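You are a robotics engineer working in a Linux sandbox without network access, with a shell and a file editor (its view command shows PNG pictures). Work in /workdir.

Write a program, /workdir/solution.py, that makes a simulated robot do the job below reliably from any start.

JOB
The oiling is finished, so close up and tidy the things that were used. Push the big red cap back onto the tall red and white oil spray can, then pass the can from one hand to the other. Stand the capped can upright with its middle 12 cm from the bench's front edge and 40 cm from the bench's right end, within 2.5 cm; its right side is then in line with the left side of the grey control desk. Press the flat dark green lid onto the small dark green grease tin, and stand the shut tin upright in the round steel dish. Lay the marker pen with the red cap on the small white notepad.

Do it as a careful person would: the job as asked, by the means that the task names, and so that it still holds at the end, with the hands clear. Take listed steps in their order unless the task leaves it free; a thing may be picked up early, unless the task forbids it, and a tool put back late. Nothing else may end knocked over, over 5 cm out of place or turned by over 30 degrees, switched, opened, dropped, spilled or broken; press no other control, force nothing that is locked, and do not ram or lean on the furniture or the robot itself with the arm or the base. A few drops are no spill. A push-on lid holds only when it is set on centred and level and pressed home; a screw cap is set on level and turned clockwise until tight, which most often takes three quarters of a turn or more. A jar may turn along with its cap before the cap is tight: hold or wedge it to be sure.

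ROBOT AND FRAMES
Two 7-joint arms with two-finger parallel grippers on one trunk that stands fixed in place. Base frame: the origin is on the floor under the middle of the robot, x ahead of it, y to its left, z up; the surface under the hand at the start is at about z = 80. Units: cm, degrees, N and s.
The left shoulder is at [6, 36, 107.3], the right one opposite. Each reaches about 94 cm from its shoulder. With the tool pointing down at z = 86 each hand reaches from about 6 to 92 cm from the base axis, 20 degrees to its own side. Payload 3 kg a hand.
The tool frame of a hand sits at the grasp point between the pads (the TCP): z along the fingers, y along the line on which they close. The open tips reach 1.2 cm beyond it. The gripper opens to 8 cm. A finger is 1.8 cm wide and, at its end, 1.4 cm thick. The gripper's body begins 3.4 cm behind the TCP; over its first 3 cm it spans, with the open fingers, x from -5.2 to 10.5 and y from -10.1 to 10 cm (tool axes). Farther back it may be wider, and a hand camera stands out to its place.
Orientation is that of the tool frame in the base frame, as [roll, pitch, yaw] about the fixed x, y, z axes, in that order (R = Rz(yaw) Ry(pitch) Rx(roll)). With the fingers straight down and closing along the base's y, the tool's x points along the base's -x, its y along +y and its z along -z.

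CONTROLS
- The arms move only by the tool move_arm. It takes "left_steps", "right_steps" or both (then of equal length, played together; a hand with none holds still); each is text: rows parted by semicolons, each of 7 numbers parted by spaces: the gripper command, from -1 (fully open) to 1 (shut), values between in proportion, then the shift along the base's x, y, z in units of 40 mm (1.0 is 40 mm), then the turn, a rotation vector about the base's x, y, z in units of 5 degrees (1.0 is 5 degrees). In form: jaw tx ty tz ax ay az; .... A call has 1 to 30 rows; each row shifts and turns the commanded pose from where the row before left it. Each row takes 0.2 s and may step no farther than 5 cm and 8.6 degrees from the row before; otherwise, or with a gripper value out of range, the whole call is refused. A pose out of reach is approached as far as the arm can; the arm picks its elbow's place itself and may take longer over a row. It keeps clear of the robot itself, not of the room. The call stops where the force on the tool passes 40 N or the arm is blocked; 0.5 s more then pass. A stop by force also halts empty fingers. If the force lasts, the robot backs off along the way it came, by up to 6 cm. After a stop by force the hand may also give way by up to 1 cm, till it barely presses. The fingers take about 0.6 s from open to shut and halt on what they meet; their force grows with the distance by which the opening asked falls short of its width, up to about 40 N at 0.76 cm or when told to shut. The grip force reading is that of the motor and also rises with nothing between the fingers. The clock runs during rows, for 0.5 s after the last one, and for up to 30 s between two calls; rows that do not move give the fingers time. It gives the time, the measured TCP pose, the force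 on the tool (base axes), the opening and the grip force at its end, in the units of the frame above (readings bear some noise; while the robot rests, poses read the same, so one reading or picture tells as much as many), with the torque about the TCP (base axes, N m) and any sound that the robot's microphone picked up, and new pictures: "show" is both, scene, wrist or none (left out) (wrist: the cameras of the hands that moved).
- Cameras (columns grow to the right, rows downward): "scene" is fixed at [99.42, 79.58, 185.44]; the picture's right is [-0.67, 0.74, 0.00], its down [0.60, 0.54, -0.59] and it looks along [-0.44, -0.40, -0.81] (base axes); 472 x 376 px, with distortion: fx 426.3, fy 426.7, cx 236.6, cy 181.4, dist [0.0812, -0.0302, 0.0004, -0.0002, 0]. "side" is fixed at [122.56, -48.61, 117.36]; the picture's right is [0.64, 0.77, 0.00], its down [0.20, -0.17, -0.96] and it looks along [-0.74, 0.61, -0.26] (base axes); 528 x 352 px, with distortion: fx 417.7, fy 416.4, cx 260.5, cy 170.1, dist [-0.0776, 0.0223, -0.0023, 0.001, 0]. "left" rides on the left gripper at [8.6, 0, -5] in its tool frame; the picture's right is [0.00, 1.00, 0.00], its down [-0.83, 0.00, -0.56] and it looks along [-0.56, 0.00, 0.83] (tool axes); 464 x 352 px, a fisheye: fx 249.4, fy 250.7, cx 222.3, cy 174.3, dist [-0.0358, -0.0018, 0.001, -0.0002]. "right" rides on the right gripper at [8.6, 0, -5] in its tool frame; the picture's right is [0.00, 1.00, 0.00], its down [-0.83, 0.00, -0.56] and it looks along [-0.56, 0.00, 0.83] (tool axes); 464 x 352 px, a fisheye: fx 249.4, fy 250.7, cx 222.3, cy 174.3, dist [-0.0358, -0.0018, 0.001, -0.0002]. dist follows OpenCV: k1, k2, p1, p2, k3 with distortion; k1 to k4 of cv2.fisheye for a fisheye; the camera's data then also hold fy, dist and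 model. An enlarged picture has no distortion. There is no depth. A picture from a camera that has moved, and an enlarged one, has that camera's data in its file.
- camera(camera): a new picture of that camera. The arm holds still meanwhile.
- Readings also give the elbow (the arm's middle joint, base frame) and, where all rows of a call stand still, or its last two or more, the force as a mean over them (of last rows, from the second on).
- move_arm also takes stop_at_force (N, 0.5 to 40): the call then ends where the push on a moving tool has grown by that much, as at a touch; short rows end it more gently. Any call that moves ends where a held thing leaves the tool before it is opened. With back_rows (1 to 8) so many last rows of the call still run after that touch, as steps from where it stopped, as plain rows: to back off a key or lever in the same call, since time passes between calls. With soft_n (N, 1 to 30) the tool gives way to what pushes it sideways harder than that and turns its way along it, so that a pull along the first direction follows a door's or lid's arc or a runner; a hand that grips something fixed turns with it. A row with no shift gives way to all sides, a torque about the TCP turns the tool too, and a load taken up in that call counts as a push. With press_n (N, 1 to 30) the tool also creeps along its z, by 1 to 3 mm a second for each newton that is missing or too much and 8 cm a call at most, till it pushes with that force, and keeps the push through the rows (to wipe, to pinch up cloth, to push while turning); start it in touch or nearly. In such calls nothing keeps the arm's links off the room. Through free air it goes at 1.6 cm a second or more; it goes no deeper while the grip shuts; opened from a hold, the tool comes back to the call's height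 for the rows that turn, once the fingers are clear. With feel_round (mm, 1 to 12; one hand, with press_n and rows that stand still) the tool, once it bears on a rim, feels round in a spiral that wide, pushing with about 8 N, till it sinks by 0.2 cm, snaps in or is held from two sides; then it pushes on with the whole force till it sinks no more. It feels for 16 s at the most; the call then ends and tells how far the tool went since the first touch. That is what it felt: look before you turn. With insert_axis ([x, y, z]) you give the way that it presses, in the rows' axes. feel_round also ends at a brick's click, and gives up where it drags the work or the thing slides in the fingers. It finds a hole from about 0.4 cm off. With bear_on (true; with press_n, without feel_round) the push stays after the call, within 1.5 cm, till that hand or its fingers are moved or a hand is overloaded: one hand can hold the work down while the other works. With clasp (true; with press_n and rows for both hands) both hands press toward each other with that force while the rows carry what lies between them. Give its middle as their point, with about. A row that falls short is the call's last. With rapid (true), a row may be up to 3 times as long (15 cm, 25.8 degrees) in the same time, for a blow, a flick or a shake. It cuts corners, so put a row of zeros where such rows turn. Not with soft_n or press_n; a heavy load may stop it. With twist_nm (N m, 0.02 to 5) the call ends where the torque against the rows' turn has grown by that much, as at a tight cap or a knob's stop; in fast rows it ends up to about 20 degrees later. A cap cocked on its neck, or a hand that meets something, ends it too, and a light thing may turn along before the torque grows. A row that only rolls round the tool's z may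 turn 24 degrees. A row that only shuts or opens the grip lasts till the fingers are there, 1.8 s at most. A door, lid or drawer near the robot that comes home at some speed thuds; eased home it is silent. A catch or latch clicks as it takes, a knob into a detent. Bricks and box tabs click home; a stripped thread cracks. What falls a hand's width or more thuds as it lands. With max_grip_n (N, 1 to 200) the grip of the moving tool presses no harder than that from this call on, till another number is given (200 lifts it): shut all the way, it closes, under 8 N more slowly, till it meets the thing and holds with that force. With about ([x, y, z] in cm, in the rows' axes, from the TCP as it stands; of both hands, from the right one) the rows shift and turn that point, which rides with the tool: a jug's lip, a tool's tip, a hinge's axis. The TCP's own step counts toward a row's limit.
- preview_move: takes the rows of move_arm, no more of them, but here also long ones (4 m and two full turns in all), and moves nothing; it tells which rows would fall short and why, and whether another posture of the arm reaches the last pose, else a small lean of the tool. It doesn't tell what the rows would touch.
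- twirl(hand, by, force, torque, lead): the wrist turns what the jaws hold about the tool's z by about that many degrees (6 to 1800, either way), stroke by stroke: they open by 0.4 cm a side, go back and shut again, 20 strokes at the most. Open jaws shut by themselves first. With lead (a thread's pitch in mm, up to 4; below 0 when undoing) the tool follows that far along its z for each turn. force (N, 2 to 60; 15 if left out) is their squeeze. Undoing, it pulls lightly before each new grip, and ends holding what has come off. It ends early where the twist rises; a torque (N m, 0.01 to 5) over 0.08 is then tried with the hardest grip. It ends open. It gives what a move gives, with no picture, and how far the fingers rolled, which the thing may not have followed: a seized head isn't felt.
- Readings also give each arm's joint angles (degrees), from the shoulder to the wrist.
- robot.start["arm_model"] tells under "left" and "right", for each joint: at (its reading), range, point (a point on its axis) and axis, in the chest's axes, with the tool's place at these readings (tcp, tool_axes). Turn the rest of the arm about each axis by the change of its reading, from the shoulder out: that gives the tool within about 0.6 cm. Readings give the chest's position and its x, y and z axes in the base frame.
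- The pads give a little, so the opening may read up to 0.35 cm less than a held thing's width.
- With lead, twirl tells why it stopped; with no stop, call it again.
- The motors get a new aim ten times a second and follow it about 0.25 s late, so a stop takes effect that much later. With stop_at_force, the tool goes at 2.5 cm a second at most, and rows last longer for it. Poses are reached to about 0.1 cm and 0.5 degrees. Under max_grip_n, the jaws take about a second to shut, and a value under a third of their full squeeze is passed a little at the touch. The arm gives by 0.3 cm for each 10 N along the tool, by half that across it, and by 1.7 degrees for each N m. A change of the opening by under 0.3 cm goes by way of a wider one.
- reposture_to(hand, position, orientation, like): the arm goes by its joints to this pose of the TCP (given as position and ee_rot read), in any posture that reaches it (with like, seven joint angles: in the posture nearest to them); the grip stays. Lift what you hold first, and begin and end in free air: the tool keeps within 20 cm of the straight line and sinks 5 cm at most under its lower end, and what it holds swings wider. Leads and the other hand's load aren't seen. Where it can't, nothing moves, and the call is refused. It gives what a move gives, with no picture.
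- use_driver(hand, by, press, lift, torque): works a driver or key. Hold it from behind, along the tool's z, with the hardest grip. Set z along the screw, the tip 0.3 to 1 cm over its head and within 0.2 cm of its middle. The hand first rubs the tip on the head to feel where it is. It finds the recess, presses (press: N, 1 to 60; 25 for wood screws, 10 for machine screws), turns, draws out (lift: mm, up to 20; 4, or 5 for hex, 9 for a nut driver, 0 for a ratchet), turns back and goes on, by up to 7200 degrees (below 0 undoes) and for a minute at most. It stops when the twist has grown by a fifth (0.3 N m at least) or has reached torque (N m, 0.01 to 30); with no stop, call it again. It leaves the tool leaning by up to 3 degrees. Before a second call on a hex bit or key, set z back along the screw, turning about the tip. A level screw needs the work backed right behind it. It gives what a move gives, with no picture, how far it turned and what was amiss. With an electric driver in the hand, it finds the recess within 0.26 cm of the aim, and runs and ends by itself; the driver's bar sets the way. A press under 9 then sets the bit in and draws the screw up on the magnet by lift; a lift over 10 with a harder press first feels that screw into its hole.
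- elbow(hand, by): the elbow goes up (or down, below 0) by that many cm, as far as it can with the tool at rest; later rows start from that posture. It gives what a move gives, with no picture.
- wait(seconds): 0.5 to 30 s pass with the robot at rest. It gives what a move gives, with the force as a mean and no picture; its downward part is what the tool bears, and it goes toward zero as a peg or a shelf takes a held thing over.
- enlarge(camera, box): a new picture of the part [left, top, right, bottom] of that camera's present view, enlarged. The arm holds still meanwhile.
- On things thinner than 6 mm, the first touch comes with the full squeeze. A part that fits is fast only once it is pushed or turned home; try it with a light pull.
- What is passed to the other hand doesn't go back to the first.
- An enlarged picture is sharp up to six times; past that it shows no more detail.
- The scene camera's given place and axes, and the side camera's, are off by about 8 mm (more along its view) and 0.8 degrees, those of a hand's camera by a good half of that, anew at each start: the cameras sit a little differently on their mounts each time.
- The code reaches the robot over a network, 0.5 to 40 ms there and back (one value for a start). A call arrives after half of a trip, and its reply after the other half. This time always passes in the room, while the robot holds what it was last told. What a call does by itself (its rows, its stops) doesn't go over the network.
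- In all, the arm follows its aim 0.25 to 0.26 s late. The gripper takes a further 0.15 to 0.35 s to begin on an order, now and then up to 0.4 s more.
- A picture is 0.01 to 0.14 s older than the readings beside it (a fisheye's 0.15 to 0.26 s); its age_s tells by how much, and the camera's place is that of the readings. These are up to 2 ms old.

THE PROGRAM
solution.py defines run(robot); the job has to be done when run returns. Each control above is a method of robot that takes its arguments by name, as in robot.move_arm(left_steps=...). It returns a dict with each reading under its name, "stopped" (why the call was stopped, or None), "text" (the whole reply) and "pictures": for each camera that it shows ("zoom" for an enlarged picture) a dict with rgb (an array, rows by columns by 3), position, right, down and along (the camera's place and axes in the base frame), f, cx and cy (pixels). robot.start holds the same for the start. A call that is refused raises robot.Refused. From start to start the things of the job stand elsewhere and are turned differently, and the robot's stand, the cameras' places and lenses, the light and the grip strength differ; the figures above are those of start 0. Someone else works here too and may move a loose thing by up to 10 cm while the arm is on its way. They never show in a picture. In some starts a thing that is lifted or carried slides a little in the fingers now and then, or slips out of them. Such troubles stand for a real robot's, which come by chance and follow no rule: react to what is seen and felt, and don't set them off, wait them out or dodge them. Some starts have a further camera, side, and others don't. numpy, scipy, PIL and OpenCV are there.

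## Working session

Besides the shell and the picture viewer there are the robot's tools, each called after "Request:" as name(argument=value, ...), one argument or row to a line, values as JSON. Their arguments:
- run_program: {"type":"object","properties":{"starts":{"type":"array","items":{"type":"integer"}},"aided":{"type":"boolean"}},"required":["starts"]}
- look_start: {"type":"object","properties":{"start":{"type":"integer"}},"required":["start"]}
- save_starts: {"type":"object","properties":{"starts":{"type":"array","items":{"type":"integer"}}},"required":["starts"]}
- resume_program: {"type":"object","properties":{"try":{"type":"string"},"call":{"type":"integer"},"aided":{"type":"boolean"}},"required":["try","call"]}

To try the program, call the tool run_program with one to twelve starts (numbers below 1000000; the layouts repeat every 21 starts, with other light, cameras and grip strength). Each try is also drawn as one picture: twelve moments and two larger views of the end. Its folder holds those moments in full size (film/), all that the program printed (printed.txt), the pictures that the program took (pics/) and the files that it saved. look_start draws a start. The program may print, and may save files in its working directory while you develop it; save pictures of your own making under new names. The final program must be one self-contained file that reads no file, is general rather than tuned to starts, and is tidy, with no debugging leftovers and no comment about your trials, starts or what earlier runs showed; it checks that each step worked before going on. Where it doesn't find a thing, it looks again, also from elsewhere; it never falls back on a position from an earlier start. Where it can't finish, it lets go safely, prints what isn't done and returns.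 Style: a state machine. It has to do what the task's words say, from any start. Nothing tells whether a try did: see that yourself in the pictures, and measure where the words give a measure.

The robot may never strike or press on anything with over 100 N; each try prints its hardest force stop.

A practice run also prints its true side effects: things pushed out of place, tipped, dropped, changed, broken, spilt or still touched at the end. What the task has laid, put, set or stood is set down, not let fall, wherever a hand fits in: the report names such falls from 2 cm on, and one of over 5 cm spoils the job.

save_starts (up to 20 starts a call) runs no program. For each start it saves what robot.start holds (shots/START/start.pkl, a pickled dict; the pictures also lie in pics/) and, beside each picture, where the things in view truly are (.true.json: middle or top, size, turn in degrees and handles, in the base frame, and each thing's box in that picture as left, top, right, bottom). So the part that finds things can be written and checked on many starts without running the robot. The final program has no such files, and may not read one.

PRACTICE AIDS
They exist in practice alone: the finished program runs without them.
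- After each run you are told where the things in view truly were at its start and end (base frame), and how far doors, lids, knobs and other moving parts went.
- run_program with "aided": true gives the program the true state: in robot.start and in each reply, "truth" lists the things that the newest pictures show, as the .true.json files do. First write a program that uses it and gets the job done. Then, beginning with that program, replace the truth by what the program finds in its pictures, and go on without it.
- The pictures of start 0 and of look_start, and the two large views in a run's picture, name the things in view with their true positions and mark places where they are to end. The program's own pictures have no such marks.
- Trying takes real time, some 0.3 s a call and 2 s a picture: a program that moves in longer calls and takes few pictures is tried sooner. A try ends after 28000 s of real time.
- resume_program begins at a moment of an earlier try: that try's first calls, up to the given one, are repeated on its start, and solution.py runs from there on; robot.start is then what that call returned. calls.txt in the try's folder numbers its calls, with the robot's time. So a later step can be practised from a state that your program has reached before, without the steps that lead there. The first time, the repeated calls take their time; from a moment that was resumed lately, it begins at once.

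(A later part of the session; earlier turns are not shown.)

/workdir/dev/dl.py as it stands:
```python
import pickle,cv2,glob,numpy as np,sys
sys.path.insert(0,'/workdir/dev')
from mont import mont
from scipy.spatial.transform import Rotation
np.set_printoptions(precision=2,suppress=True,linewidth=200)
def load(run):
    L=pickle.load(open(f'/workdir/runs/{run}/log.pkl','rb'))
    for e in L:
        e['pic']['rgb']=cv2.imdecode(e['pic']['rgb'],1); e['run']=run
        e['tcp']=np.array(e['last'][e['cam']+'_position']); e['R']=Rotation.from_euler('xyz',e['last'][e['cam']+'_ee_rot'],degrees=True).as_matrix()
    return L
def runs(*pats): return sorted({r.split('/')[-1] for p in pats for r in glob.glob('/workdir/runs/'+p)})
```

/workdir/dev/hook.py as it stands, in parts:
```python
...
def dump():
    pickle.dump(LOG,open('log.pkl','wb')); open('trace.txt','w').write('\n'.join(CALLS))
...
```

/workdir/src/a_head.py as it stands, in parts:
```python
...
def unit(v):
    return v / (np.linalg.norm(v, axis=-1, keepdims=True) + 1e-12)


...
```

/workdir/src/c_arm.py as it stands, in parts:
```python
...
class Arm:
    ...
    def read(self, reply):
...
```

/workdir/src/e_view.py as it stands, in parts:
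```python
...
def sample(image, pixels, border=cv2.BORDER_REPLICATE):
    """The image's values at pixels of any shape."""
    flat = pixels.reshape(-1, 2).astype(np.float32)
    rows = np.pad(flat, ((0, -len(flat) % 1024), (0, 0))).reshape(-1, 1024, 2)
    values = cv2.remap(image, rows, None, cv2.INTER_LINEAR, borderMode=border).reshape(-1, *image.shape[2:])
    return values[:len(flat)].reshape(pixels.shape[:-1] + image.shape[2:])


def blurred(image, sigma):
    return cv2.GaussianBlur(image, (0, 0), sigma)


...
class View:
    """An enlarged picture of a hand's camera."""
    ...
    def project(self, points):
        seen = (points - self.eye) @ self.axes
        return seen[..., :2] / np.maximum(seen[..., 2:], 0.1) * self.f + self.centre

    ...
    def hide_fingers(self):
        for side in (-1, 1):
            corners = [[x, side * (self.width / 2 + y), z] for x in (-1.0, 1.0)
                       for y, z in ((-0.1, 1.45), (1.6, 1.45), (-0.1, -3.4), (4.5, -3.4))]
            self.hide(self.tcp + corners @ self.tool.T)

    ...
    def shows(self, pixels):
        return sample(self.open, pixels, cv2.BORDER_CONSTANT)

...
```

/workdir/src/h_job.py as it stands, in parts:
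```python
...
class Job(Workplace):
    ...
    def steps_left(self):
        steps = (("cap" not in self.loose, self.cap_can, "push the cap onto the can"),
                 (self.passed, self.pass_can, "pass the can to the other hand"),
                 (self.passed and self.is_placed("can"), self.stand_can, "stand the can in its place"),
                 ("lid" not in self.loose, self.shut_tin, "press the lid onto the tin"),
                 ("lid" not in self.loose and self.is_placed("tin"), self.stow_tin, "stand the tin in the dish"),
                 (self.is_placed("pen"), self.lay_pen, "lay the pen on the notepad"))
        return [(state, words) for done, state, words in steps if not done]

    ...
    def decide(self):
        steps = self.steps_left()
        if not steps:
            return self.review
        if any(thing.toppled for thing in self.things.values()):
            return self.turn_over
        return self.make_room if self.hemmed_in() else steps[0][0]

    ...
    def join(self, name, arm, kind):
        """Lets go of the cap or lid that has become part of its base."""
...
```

View /workdir/runs/039_start11/film.png

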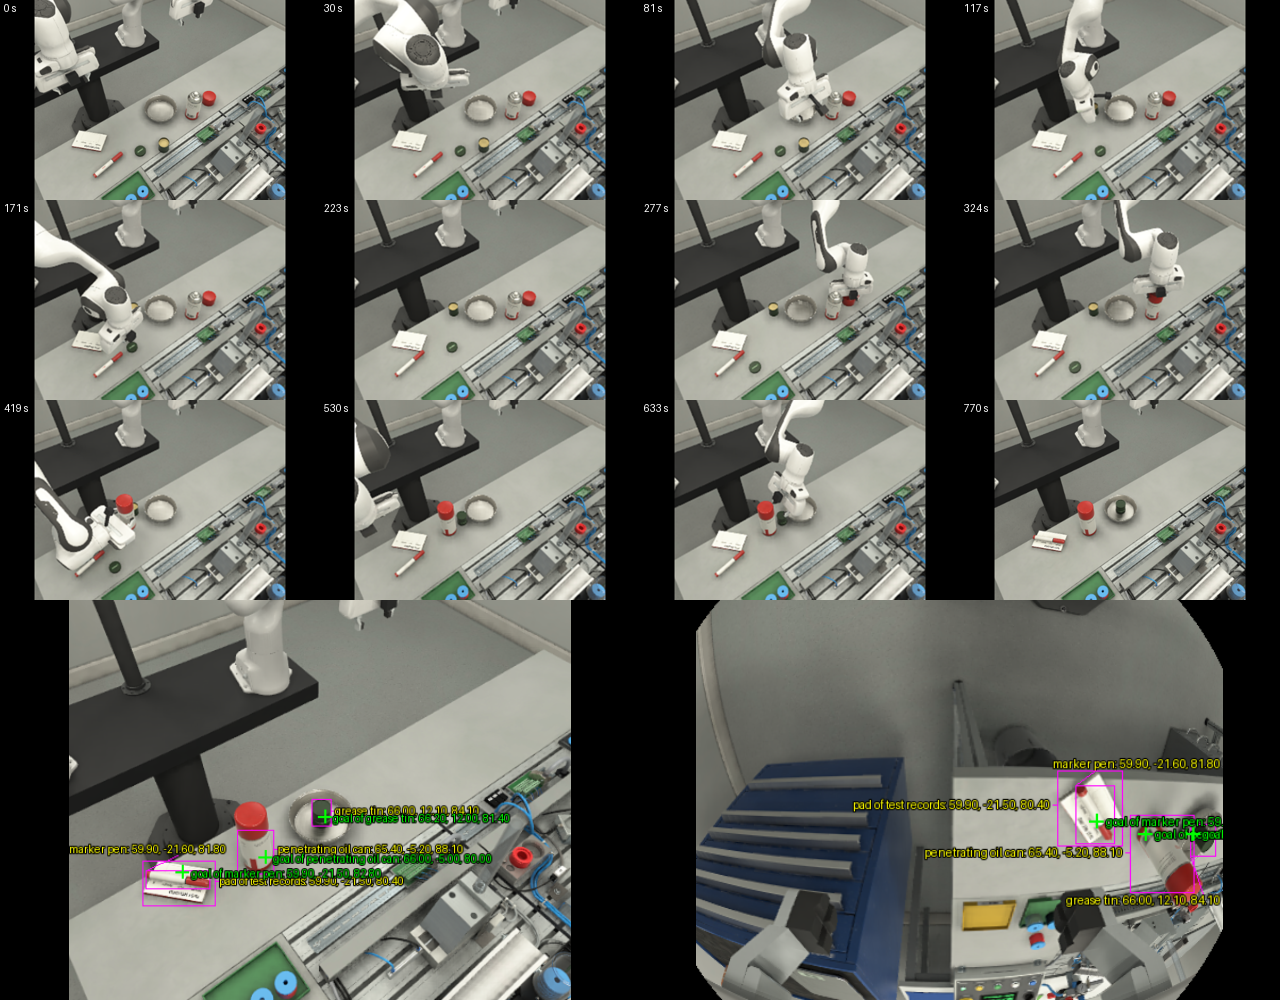

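```bash
cd /workdir; for r in runs/0{2[2-9],3[0-9]}_*; do [ -f $r/trace.txt ] || continue; echo "$(basename $r) $(grep -E '(shut_tin|stow_tin|make_room)/pick/close/set_opening' $r/trace.txt | sed -E 's/^[0-9]+ t[0-9.]+ ([a-z_]+)\/pick\/close\/set_opening (.) .* w([0-9.]+) .*/\1:\2:\3/' | sed 's/shut_tin/L/; s/stow_tin/T/; s/make_room/m/' | tr '\n' ' ')"; done | awk '{print}' | head -120; cat dev/vl.py | head -30
```

```text
022_start51 m:l:4.58 L:l:4.56 T:l:4.58 
022_start52 m:r:4.58 L:r:4.59 T:l:4.63 
022_start53 m:l:4.39 m:l:4.54 L:l:4.57 T:l:4.59 
022_start54 m:l:4.35 m:l:4.59 L:l:4.57 T:l:4.62 
022_start55 m:l:4.61 L:l:4.60 T:l:4.63 
022_start56 m:l:4.43 m:r:4.59 L:r:4.59 T:l:4.60 
022_start57 m:l:4.56 L:l:4.61 T:l:4.62 
022_start58 m:l:4.59 m:r:1.61 m:r:1.62 L:l:4.57 T:l:4.60 
022_start59 m:l:4.59 L:l:4.58 T:l:4.62 
022_start60 m:l:4.60 L:l:4.58 T:l:4.56 
022_start61 m:r:4.59 L:l:4.61 L:l:4.58 T:l:4.59 
022_start62 m:r:4.57 L:l:4.58 T:l:4.61 
023_start64 m:l:4.36 m:r:4.59 L:l:4.58 T:l:4.61 
023_start65 m:r:4.60 L:r:4.64 T:l:4.63 
023_start66 m:r:4.60 L:l:4.57 T:l:4.62 
023_start67 m:l:4.59 L:l:4.61 T:l:4.66 
023_start68 m:l:4.62 L:l:4.57 T:l:4.64 
023_start69 m:r:4.65 L:r:4.59 T:l:4.66 
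023_start70 m:l:4.63 L:l:4.60 T:l:4.64 
023_start71 m:r:4.54 L:r:4.59 T:l:4.57 
023_start72 m:l:4.59 L:l:4.58 T:l:4.63 
023_start73 m:r:4.58 L:r:4.63 T:l:4.62 
023_start74 m:l:4.41 m:l:4.58 L:l:4.55 T:l:4.55 
023_start83 m:l:4.61 L:l:4.58 T:l:4.62 
024_start0 38 t76.5 m/pick/close/set_opening/_move_arm r n1  -> [67.12, -7.06, 81.4] [-180.0, 0.1, -150.1] w4.55 F[0.07, 0.0, 0.04] T[0.01, 0.0, -0.02] j[22, 42, 4, 97, -4, 41, -2]   73 t142.9 m/pick/close/set_opening/_move_arm r n1  -> [64.58, -14.33, 81.34] [-179.9, 0.3, 164.7] w4.57 F[0.04, 0.14, 0.14] T[0.03, -0.01, 0.07] j[18, 35, 2, 110, -3, 35, 38]   
024_start1 38 t91.6 m/pick/close/set_opening/_move_arm r n1  -> [76.98, -12.1, 81.48] [179.9, -7.8, 119.9] w4.59 F[-0.08, 0.11, 0.06] T[0.01, 0.02, 0.01] j[17, 56, 0, 70, 9, 56, 72]   
024_start10 38 t76.6 m/pick/close/set_opening/_move_arm r n1  -> [72.02, -1.88, 81.57] [179.9, 7.9, -120.0] w4.56 F[-0.13, 0.26, 0.2] T[0.01, 0.03, -0.03] j[25, 50, 2, 83, 4, 40, -37]   
024_start11 41 t92.6 m/pick/close/set_opening/_move_arm l n1  -> [81.84, 1.9, 82.65] [-180.0, -16.3, -15.2] w4.43 F[0.12, 0.05, 0.13] T[-0.03, -0.02, 0.03] j[9, 68, 28, 56, -37, 47, -156]   76 t168.2 m/pick/close/set_opening/_move_arm r n1  -> [77.06, -7.05, 81.3] [179.8, 0.0, -134.9] w4.61 F[0.05, 0.07, 0.03] T[0.0, 0.0, 0.03] j[28, 60, -9, 64, 10, 57, -27]   
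024_start4 37 t73.8 m/pick/close/set_opening/_move_arm l n1  -> [66.97, -12.14, 81.48] [180.0, -15.7, 44.7] w4.59 F[-0.31, -0.02, 0.18] T[-0.01, -0.01, 0.01] j[30, 63, 19, 60, -38, 62, -77]   71 t151.8 m/pick/close/set_opening/_move_arm r n1  -> [65.21, -0.45, 81.51] [180.0, -15.7, -15.1] w4.60 F[0.07, -0.04, -0.1] T[-0.01, 0.01, 0.01] j[31, 41, 0, 101, -24, 29, -113]   
024_start5 37 t76.4 m/pick/close/set_opening/_move_arm l n1  -> [72.05, -7.13, 81.42] [179.7, -8.1, 30.1] w4.60 F[-0.25, -0.12, 0.1] T[0.01, 0.04, 0.03] j[21, 65, 24, 58, -34, 59, -101]   
024_start6 39 t76.6 m/pick/close/set_opening/_move_arm r n1  -> [67.11, -1.88, 81.37] [-179.9, 0.1, -165.0] w4.60 F[-0.01, -0.1, -0.07] T[0.01, 0.01, 0.01] j[25, 46, 5, 90, -5, 45, 17]   191 t354.3 L/pick/close/set_opening/_move_arm r n1  -> [55.76, -21.87, 81.29] [179.9, 0.0, -120.1] w4.60 F[0.15, 0.09, -0.08] T[0.02, 0.01, 0.0] j[22, 22, -6, 133, 6, 25, -48]   231 t433.8 L/pick/close/set_opening/_move_arm r n1  -> [55.6, -22.0, 81.41] [179.9, -0.1, -104.8] w4.57 F[0.08, -0.07, 0.05] T[-0.01, 0.01, 0.01] j[41, 24, -23, 133, 21, 26, -74]   264 t476.9 T/pick/close/set_opening/_move_arm r n1  -> [64.5, 11.9, 84.78] [-180.0, 0.2, -164.8] w4.60 F[0.02, 0.32, -0.2] T[0.0, 0.03, -0.01] j[56, 56, -25, 70, 24, 59, 13]   293 t529.6 T/pick/close/set_opening/_move_arm l n1  -> [53.19, 24.65, 86.22] [-179.8, 0.0, 149.9] w4.62 F[0.1, -0.14, -0.2] T[-0.02, -0.04, 0.02] j[-27, 14, 38, 140, -18, 30, -4]   
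024_start9 41 t77.2 m/pick/close/set_opening/_move_arm l n1  -> [72.07, -6.94, 81.37] [-179.8, -0.2, -149.9] w4.57 F[0.0, 0.11, 0.08] T[-0.01, 0.0, -0.01] j[31, 66, 3, 52, -3, 62, 64]   78 t155.5 m/pick/close/set_opening/_move_arm r n1  -> [63.04, 2.78, 81.35] [-179.9, 0.0, -29.8] w4.59 F[0.16, -0.05, -0.04] T[0.0, 0.02, 0.02] j[37, 44, -3, 93, 3, 43, -118]   244 t452.6 L/pick/close/set_opening/_move_arm l n1  -> [66.21, 8.38, 81.33] [-179.9, -0.1, 150.2] w4.59 F[-0.03, 0.04, -0.21] T[-0.03, -0.01, 0.0] j[-11, 50, 41, 98, -42, 48, 19]   274 t491.1 T/pick/close/set_opening/_move_arm l n1  -> [75.94, 3.84, 84.84] [-180.0, 0.2, 165.1] w4.61 F[0.05, -0.16, 0.14] T[0.03, 0.0, 0.02] j[4, 62, 35, 63, -34, 64, 24]   306 t551.6 T/pick/close/set_opening/_move_arm r n1  -> [55.84, 18.39, 86.18] [180.0, 0.1, -120.1] w4.61 F[-0.08, 0.11, 0.02] T[-0.02, -0.02, 0.04] j[61, 49, -18, 78, 17, 56, -21]   357 t644.3 m/pick/close/set_opening/_move_arm r n1  -> [62.03, -20.89, 82.34] [-179.9, 0.0, -132.9] w1.60 F[0.14, -0.25, 0.11] T[-0.02, -0.01, 0.02] j[145, -43, -130, 117, -49, 44, 0]   
025_start1 m:r:4.60 L:r:4.59 L:r:4.61 T:r:4.64 
025_start10 m:r:4.56 L:r:4.56 T:r:4.61 
025_start11 m:l:4.42 m:r:4.63 L:l:4.59 T:l:4.63 m:r:1.96 
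025_start4 m:r:4.57 L:r:4.58 T:l:4.58 
026_start1 38 t84.9 m/pick/close/set_opening/_move_arm r n1  -> [76.96, -11.91, 81.44] [180.0, -0.3, -74.9] w4.58 F[-0.04, 0.16, 0.04] T[0.05, 0.04, 0.0] j[20, 55, -2, 72, 2, 53, -87]   
026_start10 38 t71.2 m/pick/close/set_opening/_move_arm r n1  -> [72.1, -1.89, 81.45] [-179.8, 8.0, -120.0] w4.58 F[0.18, -0.08, -0.06] T[-0.02, 0.04, 0.03] j[25, 50, 2, 83, 4, 40, -37]   
026_start11 43 t78.9 m/pick/close/set_opening/_move_arm l n1  -> [81.88, 1.75, 82.62] [-179.9, 16.1, 165.3] w4.45 F[0.03, 0.04, -0.04] T[0.03, 0.0, 0.02] j[22, 65, 5, 57, -10, 43, 15]   77 t153.6 m/pick/close/set_opening/_move_arm l n1  -> [81.86, 1.77, 82.61] [180.0, 15.8, -180.0] w4.44 F[-0.07, 0.07, 0.28] T[-0.01, 0.02, 0.01] j[24, 66, 2, 54, -12, 46, 32]   97 t198.6 m/pick/close/set_opening/_move_arm r n1  -> [76.95, -6.93, 81.52] [-179.9, 7.6, 180.0] w4.62 F[0.02, 0.04, 0.21] T[0.03, 0.0, 0.03] j[29, 55, -9, 75, 6, 44, 21]   
026_start4 38 t70.0 m/pick/close/set_opening/_move_arm r n1  -> [66.96, -11.96, 81.58] [180.0, 8.1, -120.0] w4.58 F[0.24, 0.1, -0.07] T[0.01, -0.01, 0.01] j[19, 37, 2, 108, 8, 30, -46]   
026_start6 41 t70.6 m/pick/close/set_opening/_move_arm r n1  -> [67.05, -1.95, 81.4] [-179.9, -0.2, -165.1] w4.59 F[-0.07, 0.08, -0.08] T[-0.03, 0.0, -0.03] j[26, 46, 3, 90, -3, 45, 16]   
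026_start9 45 t69.5 m/pick/close/set_opening/_move_arm l n1  -> [72.0, -7.03, 81.38] [-180.0, 0.0, -149.9] w4.57 F[-0.13, 0.01, -0.11] T[0.0, 0.01, 0.01] j[31, 66, 4, 52, -4, 62, 65]   
027_start1 37 t85.3 m/pick/close/set_opening/_move_arm r n1  -> [77.01, -12.07, 81.49] [180.0, -8.1, 135.1] w4.60 F[-0.12, -0.04, 0.14] T[0.04, 0.01, -0.01] j[17, 58, 0, 67, 8, 60, 58]   
027_start10 36 t61.4 m/pick/close/set_opening/_move_arm l n1  -> [70.01, 39.94, 82.07] [179.8, 16.0, 134.8] w6.54 F[0.0, 0.15, 0.2] T[0.01, 0.05, 0.02] j[-14, 34, 10, 114, 17, 23, -67]   54 t101.3 m/pick/close/set_opening/_move_arm r n1  -> [71.98, -1.86, 81.45] [-179.9, 8.0, -119.6] w4.56 F[0.11, -0.21, 0.03] T[-0.02, -0.02, 0.02] j[24, 50, 3, 83, 4, 40, -37]   195 t352.6 L/pick/close/set_opening/_move_arm r n1  -> [69.14, -22.89, 81.34] [180.0, -0.1, -165.0] w4.54 F[0.28, 0.13, 0.12] T[0.03, -0.01, 0.01] j[23, 38, -12, 105, 12, 38, -11]   228 t396.8 T/pick/close/set_opening/_move_arm r n1  -> [72.11, 3.95, 84.79] [179.8, 0.0, -120.1] w4.60 F[0.06, -0.21, -0.11] T[0.03, 0.03, 0.02] j[32, 57, -1, 62, 1, 60, -29]   260 t450.2 T/pick/close/set_opening/_move_arm r n1  -> [72.24, 3.82, 84.84] [179.9, -0.3, -120.0] w4.60 F[-0.01, -0.04, 0.2] T[0.0, -0.02, 0.01] j[37, 58, -9, 62, 9, 61, -33]   
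027_start11 39 t81.3 m/pick/close/set_opening/_move_arm l n1  -> [81.66, 1.87, 82.53] [179.8, -15.7, -15.2] w4.43 F[-0.27, 0.08, 0.28] T[0.01, -0.01, -0.01] j[9, 68, 28, 56, -37, 47, -156]   74 t151.2 m/pick/close/set_opening/_move_arm l n1  -> [77.17, -7.07, 81.62] [179.9, 16.1, 179.9] w4.60 F[-0.21, -0.08, 0.05] T[-0.02, -0.02, 0.03] j[20, 71, 24, 50, -39, 52, 48]   
027_start4 37 t66.2 m/pick/close/set_opening/_move_arm r n1  -> [67.03, -11.9, 81.53] [179.8, 8.0, -120.0] w4.57 F[0.11, 0.19, 0.12] T[0.0, 0.0, -0.01] j[19, 37, 2, 107, 8, 30, -46]   89 t163.0 m/pick/close/set_opening/_move_arm l n1  -> [65.29, 26.51, 82.17] [-179.8, 15.9, 119.9] w6.55 F[0.09, -0.07, 0.09] T[0.01, 0.0, 0.02] j[-3, 30, 11, 122, 21, 21, -72]   198 t345.4 L/pick/close/set_opening/_move_arm r n1  -> [55.3, -32.67, 81.32] [179.9, -0.2, -149.9] w4.58 F[0.16, 0.06, 0.04] T[-0.03, 0.0, -0.02] j[11, 20, -6, 138, 5, 23, -30]   233 t399.9 T/pick/close/set_opening/_move_arm l n1  -> [69.45, -4.77, 84.77] [-179.9, 0.0, 150.2] w4.63 F[0.18, -0.18, -0.08] T[0.01, -0.02, 0.0] j[16, 56, 25, 70, -24, 59, 14]   263 t453.8 T/pick/close/set_opening/_move_arm l n1  -> [68.84, 9.89, 84.86] [-179.7, 0.1, 179.8] w4.59 F[-0.09, -0.24, -0.05] T[-0.02, -0.01, 0.01] j[-4, 44, 32, 95, -29, 49, 39]   
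027_start6 39 t73.9 m/pick/close/set_opening/_move_arm r n1  -> [67.03, -1.9, 81.33] [179.7, 0.1, -164.9] w4.61 F[0.05, -0.12, 0.04] T[-0.05, 0.03, 0.01] j[26, 45, 3, 90, -3, 44, 16]   210 t414.9 L/pick/close/set_opening/_move_arm r n1  -> [55.26, -22.83, 81.34] [180.0, 0.1, -150.0] w4.57 F[0.06, -0.02, 0.08] T[0.0, -0.01, 0.0] j[16, 21, -1, 135, 1, 24, -16]   245 t469.7 T/pick/close/set_opening/_move_arm l n1  -> [72.73, 1.19, 84.81] [179.7, -0.4, -179.6] w4.59 F[-0.03, -0.21, 0.04] T[0.02, 0.0, 0.0] j[9, 57, 28, 70, -27, 60, 40]   277 t528.3 T/pick/close/set_opening/_move_arm l n1  -> [71.89, 3.96, 84.77] [180.0, -0.3, 165.1] w4.63 F[0.02, 0.24, 0.09] T[0.02, 0.01, 0.03] j[4, 53, 30, 78, -29, 57, 25]   
027_start9 41 t72.4 m/pick/close/set_opening/_move_arm l n1  -> [71.91, -7.08, 81.34] [-179.9, -8.0, 15.0] w4.60 F[0.11, -0.09, 0.01] T[0.01, 0.0, 0.0] j[19, 64, 26, 62, -36, 56, -115]   72 t137.6 m/pick/close/set_opening/_move_arm r n1  -> [67.04, -1.59, 81.44] [179.8, 0.0, -150.1] w4.59 F[-0.05, 0.37, 0.23] T[0.02, -0.01, 0.02] j[29, 46, 0, 90, 0, 45, -1]   227 t398.7 L/pick/close/set_opening/_move_arm l n1  -> [54.1, 5.04, 81.43] [179.8, 0.0, -105.0] w4.62 F[0.06, -0.02, 0.24] T[-0.01, -0.01, 0.02] j[-88, -53, 119, 117, 63, 52, 69]   260 t442.6 T/pick/close/set_opening/_move_arm l n1  -> [75.87, 4.53, 84.74] [179.8, -0.1, 165.1] w4.61 F[-0.07, -0.05, -0.09] T[0.01, -0.04, -0.01] j[-128, -67, 131, 63, 48, 68, -9]   294 t501.2 T/pick/close/set_opening/_move_arm l n1  -> [65.49, 12.52, 84.87] [179.9, -0.2, 150.2] w4.59 F[-0.01, -0.1, 0.06] T[0.0, 0.02, -0.03] j[-115, -46, 131, 104, 44, 51, -35]   
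028_start1 38 t85.6 m/pick/close/set_opening/_move_arm r n1  -> [77.04, -12.04, 81.48] [-180.0, -8.0, 135.1] w4.60 F[0.23, -0.15, 0.0] T[-0.01, -0.01, 0.0] j[17, 58, 0, 66, 8, 60, 58]   149 t281.1 L/pick/close/set_opening/_move_arm r n1  -> [71.18, -36.01, 81.36] [-179.9, -0.1, -150.1] w4.60 F[0.07, -0.02, -0.32] T[0.02, 0.0, -0.03] j[-4, 38, 4, 103, -4, 39, -27]   184 t333.8 T/pick/close/set_opening/_move_arm r n1  -> [74.13, -4.39, 84.75] [179.9, 8.2, 30.1] w4.63 F[-0.07, -0.13, -0.03] T[0.02, 0.01, -0.04] j[9, 63, 30, 57, -29, 75, -174]   
028_start12 36 t74.4 m/pick/close/set_opening/_move_arm l n1  -> [52.65, 0.68, 82.58] [-180.0, -0.2, 150.1] w4.34 F[-0.01, 0.12, -0.01] T[-0.04, 0.0, -0.01] j[23, 29, 14, 119, -12, 33, 15]   102 t220.6 m/pick/close/set_opening/_move_arm r n1  -> [71.93, -1.76, 81.38] [-179.8, -0.1, -104.8] w4.58 F[0.12, 0.0, 0.04] T[0.01, -0.01, 0.0] j[36, 54, -12, 75, 12, 52, -54]   150 t319.4 m/pick/close/set_opening/_move_arm l n1  -> [71.82, 32.13, 82.3] [-179.8, 16.1, 120.3] w6.45 F[0.25, -0.12, 0.09] T[0.0, -0.01, 0.04] j[-4, 36, 6, 108, 21, 29, -77]   234 t461.4 L/pick/close/set_opening/_move_arm l n1  -> [57.0, -25.96, 81.36] [-179.9, -0.1, 134.7] w4.58 F[-0.11, -0.29, 0.01] T[0.0, -0.02, 0.0] j[43, 76, 20, 36, -20, 71, 10]   270 t508.4 T/pick/close/set_opening/_move_arm l n1  -> [53.28, 36.08, 84.77] [179.7, 0.1, 149.8] w4.61 F[0.06, 0.1, -0.01] T[-0.02, 0.04, -0.01] j[-11, 12, 10, 143, -5, 25, -27]   
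028_start16 38 t73.8 m/pick/close/set_opening/_move_arm l n1  -> [76.98, -6.96, 81.49] [-179.8, -15.9, -14.8] w4.57 F[0.19, 0.04, -0.01] T[0.0, -0.02, 0.01] j[17, 70, 27, 54, -39, 48, -147]   70 t140.7 m/pick/close/set_opening/_move_arm l n1  -> [64.6, 12.04, 83.25] [-179.7, 0.1, 120.0] w4.56 F[-0.6, 0.71, 1.18] T[-0.01, -0.02, 0.01] j[11, 34, 12, 108, -10, 39, -32]   103 t200.9 m/pick/close/set_opening/_move_arm l n1  -> [64.73, 12.08, 83.71] [-180.0, 0.1, 120.1] w0.00 F[0.02, -0.07, 0.07] T[0.01, -0.01, 0.01] j[4, 35, 19, 108, -17, 40, -27]   165 t331.4 m/pick/close/set_opening/_move_arm r n1  -> [78.22, -17.46, 81.55] [-179.8, -0.1, -89.9] w1.55 F[-0.15, 0.0, 0.07] T[-0.02, 0.01, 0.01] j[39, 61, -36, 72, 38, 58, -93]   211 t426.0 m/pick/close/set_opening/_move_arm l n1  -> [77.27, 30.74, 82.08] [-179.8, 25.8, 135.1] w6.55 F[-0.22, -0.15, 0.25] T[0.02, 0.02, 0.01] j[-33, 52, 38, 101, -24, 20, -35]   424 t799.1 L/pick/close/set_opening/_move_arm l n1  -> [65.23, 11.85, 83.33] [-180.0, -0.1, 135.2] w4.52 F[-0.05, 1.2, 2.52] T[-0.01, 0.02, 0.03] j[0, 37, 24, 106, -22, 41, -9]   456 t833.1 T/pick/close/set_opening/_move_arm l n1  -> [75.51, 11.14, 84.78] [-179.9, 0.0, 150.0] w4.63 F[-0.28, -0.05, 0.1] T[0.01, 0.0, -0.02] j[6, 51, 19, 77, -18, 55, -2]   491 t894.0 T/pick/close/set_opening/_move_arm l n1  -> [74.29, 16.62, 84.78] [179.9, 0.1, -165.1] w4.63 F[-0.22, -0.2, -0.08] T[0.02, 0.0, -0.01] j[9, 44, 9, 87, -8, 49, 36]   543 t991.2 m/pick/close/set_opening/_move_arm r n1  -> [70.5, -26.82, 82.11] [179.8, -0.4, -176.6] w1.54 F[-0.02, -0.13, 0.09] T[0.0, -0.02, 0.01] j[132, -74, -108, 98, -75, 71, 42]   
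028_start18 36 t72.1 m/pick/close/set_opening/_move_arm l n1  -> [76.97, -1.89, 81.46] [-179.9, -8.0, 30.3] w4.62 F[-0.27, -0.26, -0.15] T[0.01, 0.0, 0.02] j[19, 70, 21, 49, -30, 62, -109]   
028_start3 37 t66.7 m/pick/close/set_opening/_move_arm r n1  -> [67.06, -11.86, 81.46] [-179.9, 0.0, -120.0] w4.59 F[0.1, 0.01, 0.13] T[-0.01, -0.02, 0.01] j[20, 39, 2, 102, -2, 39, -37]   87 t160.0 m/pick/close/set_opening/_move_arm l n1  -> [65.35, 25.86, 82.14] [179.8, 15.8, 104.7] w6.48 F[-0.05, -0.2, 0.03] T[0.04, 0.01, 0.01] j[-4, 30, 13, 119, 19, 26, -86]   168 t293.2 L/pick/close/set_opening/_move_arm r n1  -> [66.98, -35.8, 81.35] [-179.8, -0.1, -149.8] w4.62 F[-0.03, -0.12, 0.03] T[0.03, 0.02, 0.0] j[12, 33, -12, 113, 11, 34, -37]   222 t365.5 T/pick/close/set_opening/_move_arm l n1  -> [70.36, 0.75, 84.77] [180.0, 0.0, -180.0] w4.63 F[0.12, 0.0, 0.14] T[0.01, 0.04, 0.03] j[18, 49, 14, 79, -14, 54, 36]   253 t418.5 T/pick/close/set_opening/_move_arm l n1  -> [66.81, 5.76, 84.8] [-180.0, -0.3, 150.1] w4.60 F[-0.11, -0.09, -0.06] T[0.01, -0.02, 0.02] j[9, 41, 20, 96, -18, 47, 7]   
028_start7 37 t70.9 m/pick/close/set_opening/_move_arm l n1  -> [71.9, -7.14, 81.38] [-180.0, -8.0, 45.1] w4.62 F[0.03, -0.15, 0.02] T[0.0, -0.01, -0.02] j[24, 66, 20, 55, -30, 62, -88]   150 t268.3 L/pick/close/set_opening/_move_arm l n1  -> [63.23, 29.16, 81.42] [179.9, 0.2, 75.0] w4.60 F[-0.06, -0.06, -0.14] T[0.01, -0.04, 0.0] j[-2, 29, 9, 121, -8, 30, -93]   184 t307.8 T/pick/close/set_opening/_move_arm l n1  -> [75.7, 3.81, 84.76] [180.0, 0.0, 165.0] w4.62 F[0.03, 0.08, 0.09] T[0.0, 0.0, 0.0] j[27, 56, -3, 65, 3, 59, 9]   214 t368.4 T/pick/close/set_opening/_move_arm l n1  -> [76.58, 0.04, 84.76] [-179.9, -0.1, 164.9] w4.62 F[0.07, -0.09, -0.19] T[-0.01, 0.0, 0.03] j[28, 64, -2, 50, 2, 66, 11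]   
029_start0 m:r:4.56 L:r:4.58 T:l:4.57 
029_start1 m:r:4.55 L:r:4.56 T:l:4.60 
029_start12 m:r:4.43 m:l:4.56 L:l:4.58 T:l:4.60 
029_start16 m:r:4.58 m:r:4.59 m:r:1.59 L:l:4.56 T:l:4.61 
029_start18 m:l:4.58 L:l:4.63 T:l:4.61 
029_start19 m:l:4.57 L:l:4.58 T:l:4.61 
029_start2 m:r:4.61 L:r:4.57 T:l:4.60 T:l:4.61 
029_start3 m:r:4.60 L:r:4.60 T:l:4.60 
029_start5 m:l:4.63 L:l:4.64 T:l:4.65 
029_start7 m:l:4.58 L:l:4.58 T:l:4.59 
030_start16 m:r:1.57 L:l:4.54 T:l:4.58 m:r:1.57 
032_start108 m:r:4.55 L:l:4.45 T:l:4.59 
032_start112 m:l:4.60 L:l:4.58 T:l:4.60 
034_start0 L:r:4.57 T:l:4.58 T:l:4.59 
034_start15 L:l:4.58 T:l:4.61 
034_start16 m:r:1.55 L:r:4.56 T:l:4.58 
034_start20 L:l:4.57 T:l:4.60 
034_start3 L:r:4.61 T:l:4.58 
034_start7 L:r:4.58 T:l:4.62 
035_start16 39 t90.1 m/pick/close/set_opening/_inj_play r n1  -> [78.04, -17.51, 81.58] [-180.0, 0.0, -90.4] w1.54 F[-0.19, 0.02, 0.32] T[-0.01, -0.03, 0.03] j[19, 54, -7, 75, 7, 52, -79]   142 t259.4 L/pick/close/set_opening/_inj_play r n1  -> [77.0, -7.14, 81.6] [179.9, -15.8, 119.7] w4.60 F[0.05, 0.07, -0.15] T[0.01, -0.02, -0.01] j[30, 64, -21, 58, 37, 67, 64]   179 t324.3 L/pick/close/set_opening/_inj_play r n1  -> [76.86, -7.14, 81.67] [-179.7, -16.0, 120.0] w4.55 F[0.23, -0.23, -0.15] T[0.0, 0.0, -0.01] j[27, 63, -15, 58, 32, 66, 65]   215 t391.0 L/pick/close/set_opening/_inj_play r n1  -> [76.95, -7.07, 81.55] [179.9, -16.0, 119.7] w4.58 F[-0.08, 0.03, -0.22] T[-0.03, 0.0, 0.01] j[26, 62, -12, 59, 29, 65, 66]   251 t451.4 L/pick/close/set_opening/_inj_play r n1  -> [76.96, -7.23, 81.56] [-179.9, -16.2, 120.2] w4.58 F[0.14, 0.02, -0.06] T[0.02, -0.01, 0.01] j[23, 62, -8, 59, 25, 65, 67]   288 t515.2 L/pick/close/set_opening/_inj_play r n1  -> [76.88, -7.3, 81.6] [-179.9, -16.2, 120.0] w4.57 F[0.15, 0.0, -0.17] T[0.05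, -0.02, 0.0] j[20, 62, -2, 60, 20, 64, 69]   323 t574.3 L/pick/close/set_opening/_inj_play r n1  -> [76.87, -7.57, 81.53] [179.8, -15.8, 120.1] w4.59 F[-0.08, 0.01, 0.04] T[0.0, -0.02, 0.02] j[18, 61, 0, 61, 17, 62, 70]   358 t632.0 L/pick/close/set_opening/_inj_play r n1  -> [76.81, -7.47, 81.59] [-179.6, -16.0, 119.9] w4.56 F[0.06, 0.02, -0.05] T[-0.03, -0.01, 0.01] j[16, 61, 4, 60, 13, 63, 72]   394 t690.9 L/pick/close/set_opening/_inj_play r n1  -> [76.62, -7.42, 81.61] [179.9, -15.7, 119.9] w4.56 F[0.04, 0.02, 0.09] T[0.05, 0.02, -0.02] j[15, 60, 7, 62, 11, 61, 73]   430 t754.3 L/pick/close/set_opening/_inj_play r n1  -> [76.51, -7.6, 81.56] [-180.0, -16.3, 119.8] w4.61 F[0.02, 0.07, 0.01] T[0.0, 0.01, 0.0] j[13, 60, 9, 63, 9, 61, 73]   465 t813.0 L/pick/close/set_opening/_inj_play r n1  -> [76.62, -7.55, 81.57] [-179.9, -15.8, 120.4] w4.59 F[0.01, 0.09, -0.2] T[-0.01, -0.03, -0.02] j[12, 61, 11, 62, 7, 62, 74]   501 t873.4 L/pick/close/set_opening/_inj_play r n1  -> [76.4, -7.64, 81.52] [-179.7, -15.9, 119.8] w4.56 F[0.04, -0.18, -0.02] T[0.01, 0.03, 0.03] j[11, 61, 12, 63, 6, 61, 75]   536 t937.7 L/pick/close/set_opening/_inj_play r n1  -> [76.4, -7.73, 81.59] [180.0, -15.9, 120.3] w4.58 F[-0.14, -0.14, 0.11] T[0.01, -0.01, -0.01] j[8, 61, 17, 63, 1, 60, 76]   
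035_start20 109 t180.0 L/pick/close/set_opening/_inj_play l n1  -> [72.03, -1.87, 81.57] [179.9, 8.1, -15.1] w4.59 F[-0.05, 0.01, -0.11] T[-0.02, -0.04, 0.01] j[26, 66, 6, 51, -4, 71, -165]   
035_start3 107 t169.7 L/pick/close/set_opening/_inj_play r n1  -> [66.97, -12.01, 81.53] [179.9, -16.0, 120.3] w4.59 F[0.04, -0.13, 0.06] T[-0.03, 0.02, 0.01] j[10, 41, 10, 99, 13, 45, 67]   139 t224.6 L/pick/close/set_opening/_inj_play r n1  -> [66.96, -11.54, 81.48] [180.0, -16.1, 120.2] w4.62 F[-0.2, -0.18, 0.06] T[0.01, 0.02, -0.02] j[6, 41, 14, 99, 9, 44, 70]   
035_start7 104 t171.0 L/pick/close/set_opening/_inj_play r n1  -> [72.1, -6.94, 81.61] [179.7, -16.1, -149.5] w4.59 F[-0.16, -0.27, -0.06] T[-0.02, 0.04, -0.02] j[24, 62, 1, 57, -2, 78, -5]   141 t238.3 m/pick/close/set_opening/_inj_play l n1  -> [72.7, -5.17, 81.5] [-180.0, -8.1, -150.1] w4.61 F[0.08, -0.02, -0.19] T[0.0, -0.02, -0.03] j[25, 70, 12, 43, -5, 71, 61]   173 t306.0 L/pick/close/set_opening/_inj_play l n1  -> [69.67, 4.58, 81.48] [179.7, 8.1, -165.0] w4.62 F[0.15, -0.05, -0.09] T[0.0, 0.01, 0.0] j[18, 46, 10, 92, -21, 39, 56]   206 t375.4 m/pick/close/set_opening/_inj_play l n1  -> [74.1, 8.06, 81.49] [-179.9, 8.3, 149.7] w4.57 F[-0.01, -0.07, 0.08] T[0.0, -0.02, -0.03] j[5, 51, 21, 86, -23, 39, 4]   225 t406.0 L/pick/close/set_opening/_inj_play l n1  -> [72.25, 14.15, 81.47] [179.9, -0.2, 165.0] w4.62 F[-0.22, -0.06, -0.1] T[0.0, -0.02, 0.0] j[6, 46, 15, 90, -15, 46, 12]   258 t442.7 T/pick/close/set_opening/_inj_play l n1  -> [75.83, 3.82, 84.81] [-179.8, -0.2, 179.8] w4.63 F[0.02, 0.1, -0.05] T[-0.02, 0.03, -0.03] j[17, 57, 13, 64, -12, 60, 30]   
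036_start3 L:r:4.63 T:l:4.59 
037_start13 
037_start20 
037_start7 
038_start13 
038_start7 
039_start1 m:r:4.58 L:r:4.59 T:r:4.61 
039_start10 m:r:4.56 L:r:4.58 T:r:4.63 
039_start11 m:l:4.45 m:r:4.61 m:r:4.59 L:r:4.60 T:r:4.62 m:l:4.42 T:l:4.36 
039_start12 m:r:4.58 L:r:4.57 T:l:4.58 
039_start14 m:r:4.58 L:r:4.60 T:l:4.60 
039_start16 m:r:4.60 L:r:4.58 L:r:4.57 T:l:4.57 
039_start17 L:r:4.59 T:l:4.62 
039_start18 m:l:4.60 L:l:4.60 T:l:4.61 
039_start2 m:r:4.59 L:r:4.59 L:r:4.58 T:l:4.61 
039_start4 L:r:4.59 T:l:4.61 
039_start6 L:r:4.59 T:l:4.63 
039_start9 L:r:4.57 T:l:4.61 
import sys,types,time; sys.path.insert(0,'/workdir/dev')
from dl import *
exec(''.join(open(f).read() for f in sorted(glob.glob('/workdir/src/[a-f]*.py'))))
def mkview(e,shift):
    return View(e['pic'],types.SimpleNamespace(position=e['tcp'],axes=e['R'],camera_shift=shift,width=e['last'][e['cam']+'_gripper_width']))
def prep(run):
    L=load(run); sh={}
    for e in L:
        if e['tag']=='fing' :
            r=find_camera_shift(mkview(e,np.zeros(3))); sh[e['cam']]=r[0] if isinstance(r,tuple) else r; e['con']=r
    b=[e['truth']['bench']['top'] for e in L if 'bench' in e['truth']][0]; b=Bench(b[0]-14.2,b[1]-80,0)
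    for e in L: e['view']=mkview(e,sh[e['cam']]); e['bench']=b
    return L
```

```bash
cd /workdir; cat > dev/crop.py <<'E'
import sys,pickle,cv2,numpy as np
run=sys.argv[1]; name=sys.argv[2]; ns=[int(a) for a in sys.argv[3:]]
L=pickle.load(open(f'/workdir/runs/{run}/log.pkl','rb')); out=[]
for e in L:
    if e['n'] in ns and name in e['truth']:
        p=e['pic']; im=cv2.imdecode(p['rgb'],1); c=np.array(e['truth'][name]['centre'])-p['position']
        A=np.column_stack([p['right'],p['down'],p['along']]); s=c@A; u=s[:2]/s[2]*p['f']+[p['cx'],p['cy']]; r=5.5/s[2]*p['f']
        M=np.array([[r/110,0,u[0]-r],[0,r/110,u[1]-r]]); o=cv2.warpAffine(im,M,(220,220),flags=cv2.WARP_INVERSE_MAP|cv2.INTER_CUBIC)
        o=np.ascontiguousarray(o[...,::-1]); cv2.putText(o,'%d tilt %s'%(e['n'],e['truth'][name]['tilt']),(3,14),0,0.5,(0,255,255),1); out.append(o)
while len(out)%5: out.append(out[0]*0)
cv2.imwrite('/workdir/dev/a.png',np.vstack([np.hstack(out[i:i+5]) for i in range(0,len(out),5)]))
E
python3 dev/crop.py 039_start11 tin 259 264 268 280 286 294 320 324 339 343 355 390
```

```text
(no output)
```

View /workdir/dev/a.png

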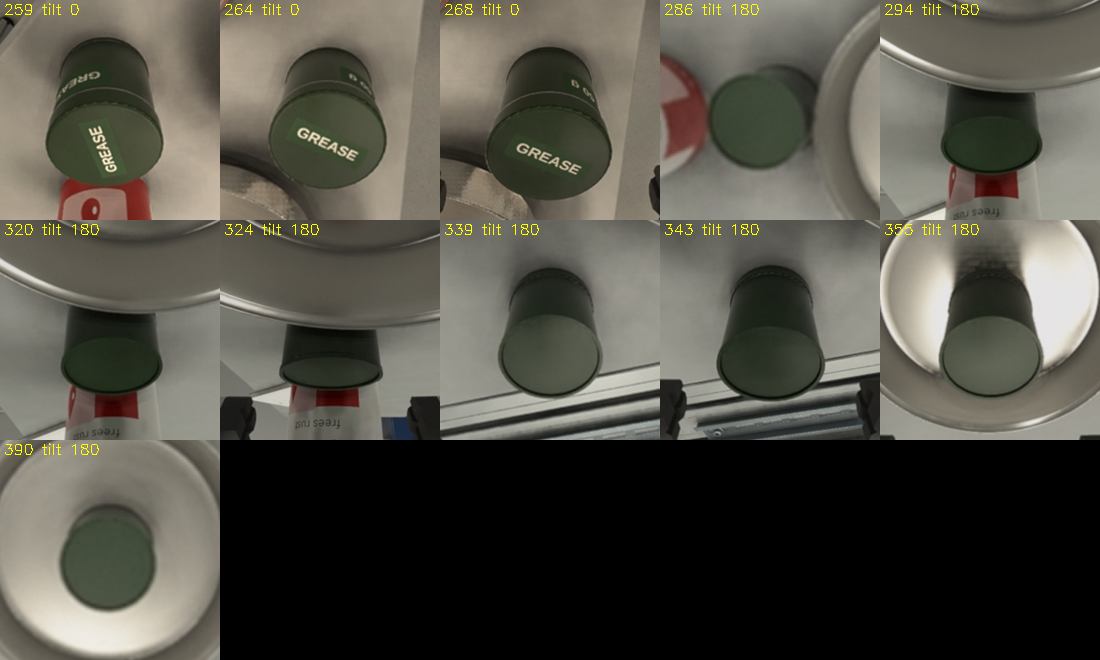

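```bash
cd /workdir; cat > dev/label.py <<'E'
import sys,pickle,glob,types,cv2,numpy as np
exec(''.join(open(f).read() for f in sorted(glob.glob('/workdir/src/[a-f]*.py'))))
rows=[]
for f in sorted(glob.glob('/workdir/runs/0[23]*/log.pkl')):
    for e in pickle.load(open(f,'rb')):
        t=e['truth'].get('tin'); k=e.get('things',{}).get('tin')
        if not t or not k or k['kind']!='shut tin' or e.get('held'): continue
        if 20<t['tilt']<160:
            print('lying',f,e['n'],{a:b for a,b in t.items() if a in('tilt','centre','axis','turn','up')}); continue
        p=dict(e['pic']); p['rgb']=cv2.imdecode(p['rgb'],1); h=e['cam']; l=e['last']
        arm=types.SimpleNamespace(position=np.array(l[h+'_position']),axes=Rotation.from_euler('xyz',l[h+'_ee_rot'],degrees=True).as_matrix(),camera_shift=e['shift'],width=l[h+'_gripper_width'])
        v=View(p,arm); v.hide_fingers()
        top=np.array([*t['centre'][:2],t['centre'][2]+(2.75 if t['tilt']<90 else 2.5)])
        g=np.mgrid[-1.2:1.21:0.1,-1.2:1.21:0.1].reshape(2,-1).T; g=g[np.hypot(*g.T)<1.25]
        px=v.project(top+np.pad(g,((0,0),(0,1))))
        if v.shows(px).min()<0.9: continue
        s=sample(v.shade.mean(2),px); 
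        hp=sample(v.shade.mean(2)-blurred(v.shade.mean(2),0.5*v.f/np.linalg.norm(top-v.eye)),px)
        rows.append((f.split('/')[-2],e['n'],t['tilt'],unit(v.eye-top)[2],np.linalg.norm(top-v.eye),np.percentile(s,95)-np.median(s),np.percentile(hp,95)-np.median(hp)))
pickle.dump(rows,open('/workdir/dev/label.pkl','wb'))
up=[r for r in rows if r[2]<90]; dn=[r for r in rows if r[2]>90]
print(len(up),len(dn))
for r in sorted(up,key=lambda r:r[5])[:14]: print('up',r[:3],np.round(r[3:],2))
print(np.percentile([r[5] for r in up],[1,5,50]))
for r in dn: print('dn',r[:3],np.round(r[3:],2))
E
python3 dev/label.py | cut -c1-200 | tail -60
```

```text
516 14
up ('027_start6', 257, 0) [ 0.87 41.23  0.25  0.2 ]
up ('028_start7', 196, 0) [ 0.87 41.82  0.36  0.34]
up ('027_start10', 239, 0) [ 0.91 40.57  0.39  0.35]
up ('034_start0', 231, 0) [ 0.78 14.32  0.39  0.39]
up ('028_start7', 200, 0) [ 0.89 41.25  0.39  0.31]
up ('028_start3', 234, 0) [ 0.83 42.84  0.4   0.31]
up ('021_start45', 188, 0) [ 0.92 37.25  0.4   0.34]
up ('034_start0', 206, 0) [ 0.98 37.95  0.41  0.32]
up ('027_start4', 249, 0) [ 0.95 39.11  0.41  0.31]
up ('028_start16', 476, 0) [ 0.93 37.87  0.42  0.33]
up ('034_start7', 184, 0) [ 0.8  13.89  0.42  0.41]
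up ('039_start9', 210, 0) [ 0.89 39.94  0.43  0.31]
up ('029_start2', 201, 0) [ 0.87 42.3   0.43  0.37]
up ('032_start108', 213, 0) [ 0.93 37.66  0.43  0.33]
[0.39974031 0.46813822 0.61422086]
dn ('039_start11', 281, 180) [9.800e-01 3.582e+01 2.000e-02 1.000e-02]
dn ('039_start11', 286, 180) [9.500e-01 3.729e+01 2.000e-02 1.000e-02]
dn ('039_start11', 294, 180) [ 0.56 11.93  0.05  0.02]
dn ('039_start11', 307, 180) [9.800e-01 3.596e+01 2.000e-02 1.000e-02]
dn ('039_start11', 312, 180) [9.400e-01 3.746e+01 2.000e-02 1.000e-02]
dn ('039_start11', 320, 180) [ 0.56 12.05  0.05  0.02]
dn ('039_start11', 324, 180) [ 0.3  10.51  0.04  0.05]
dn ('039_start11', 334, 180) [ 0.53 12.2   0.02  0.03]
dn ('039_start11', 339, 180) [ 0.8  13.71  0.08  0.02]
dn ('039_start11', 343, 180) [ 0.66 11.17  0.15  0.04]
dn ('039_start11', 355, 180) [ 0.79 13.61  0.04  0.02]
dn ('039_start11', 385, 180) [9.000e-01 3.758e+01 1.000e-02 1.000e-02]
dn ('039_start11', 390, 180) [9.800e-01 3.475e+01 3.000e-02 1.000e-02]
dn ('039_start11', 393, 180) [7.800e-01 4.493e+01 1.000e-02 1.000e-02]
```

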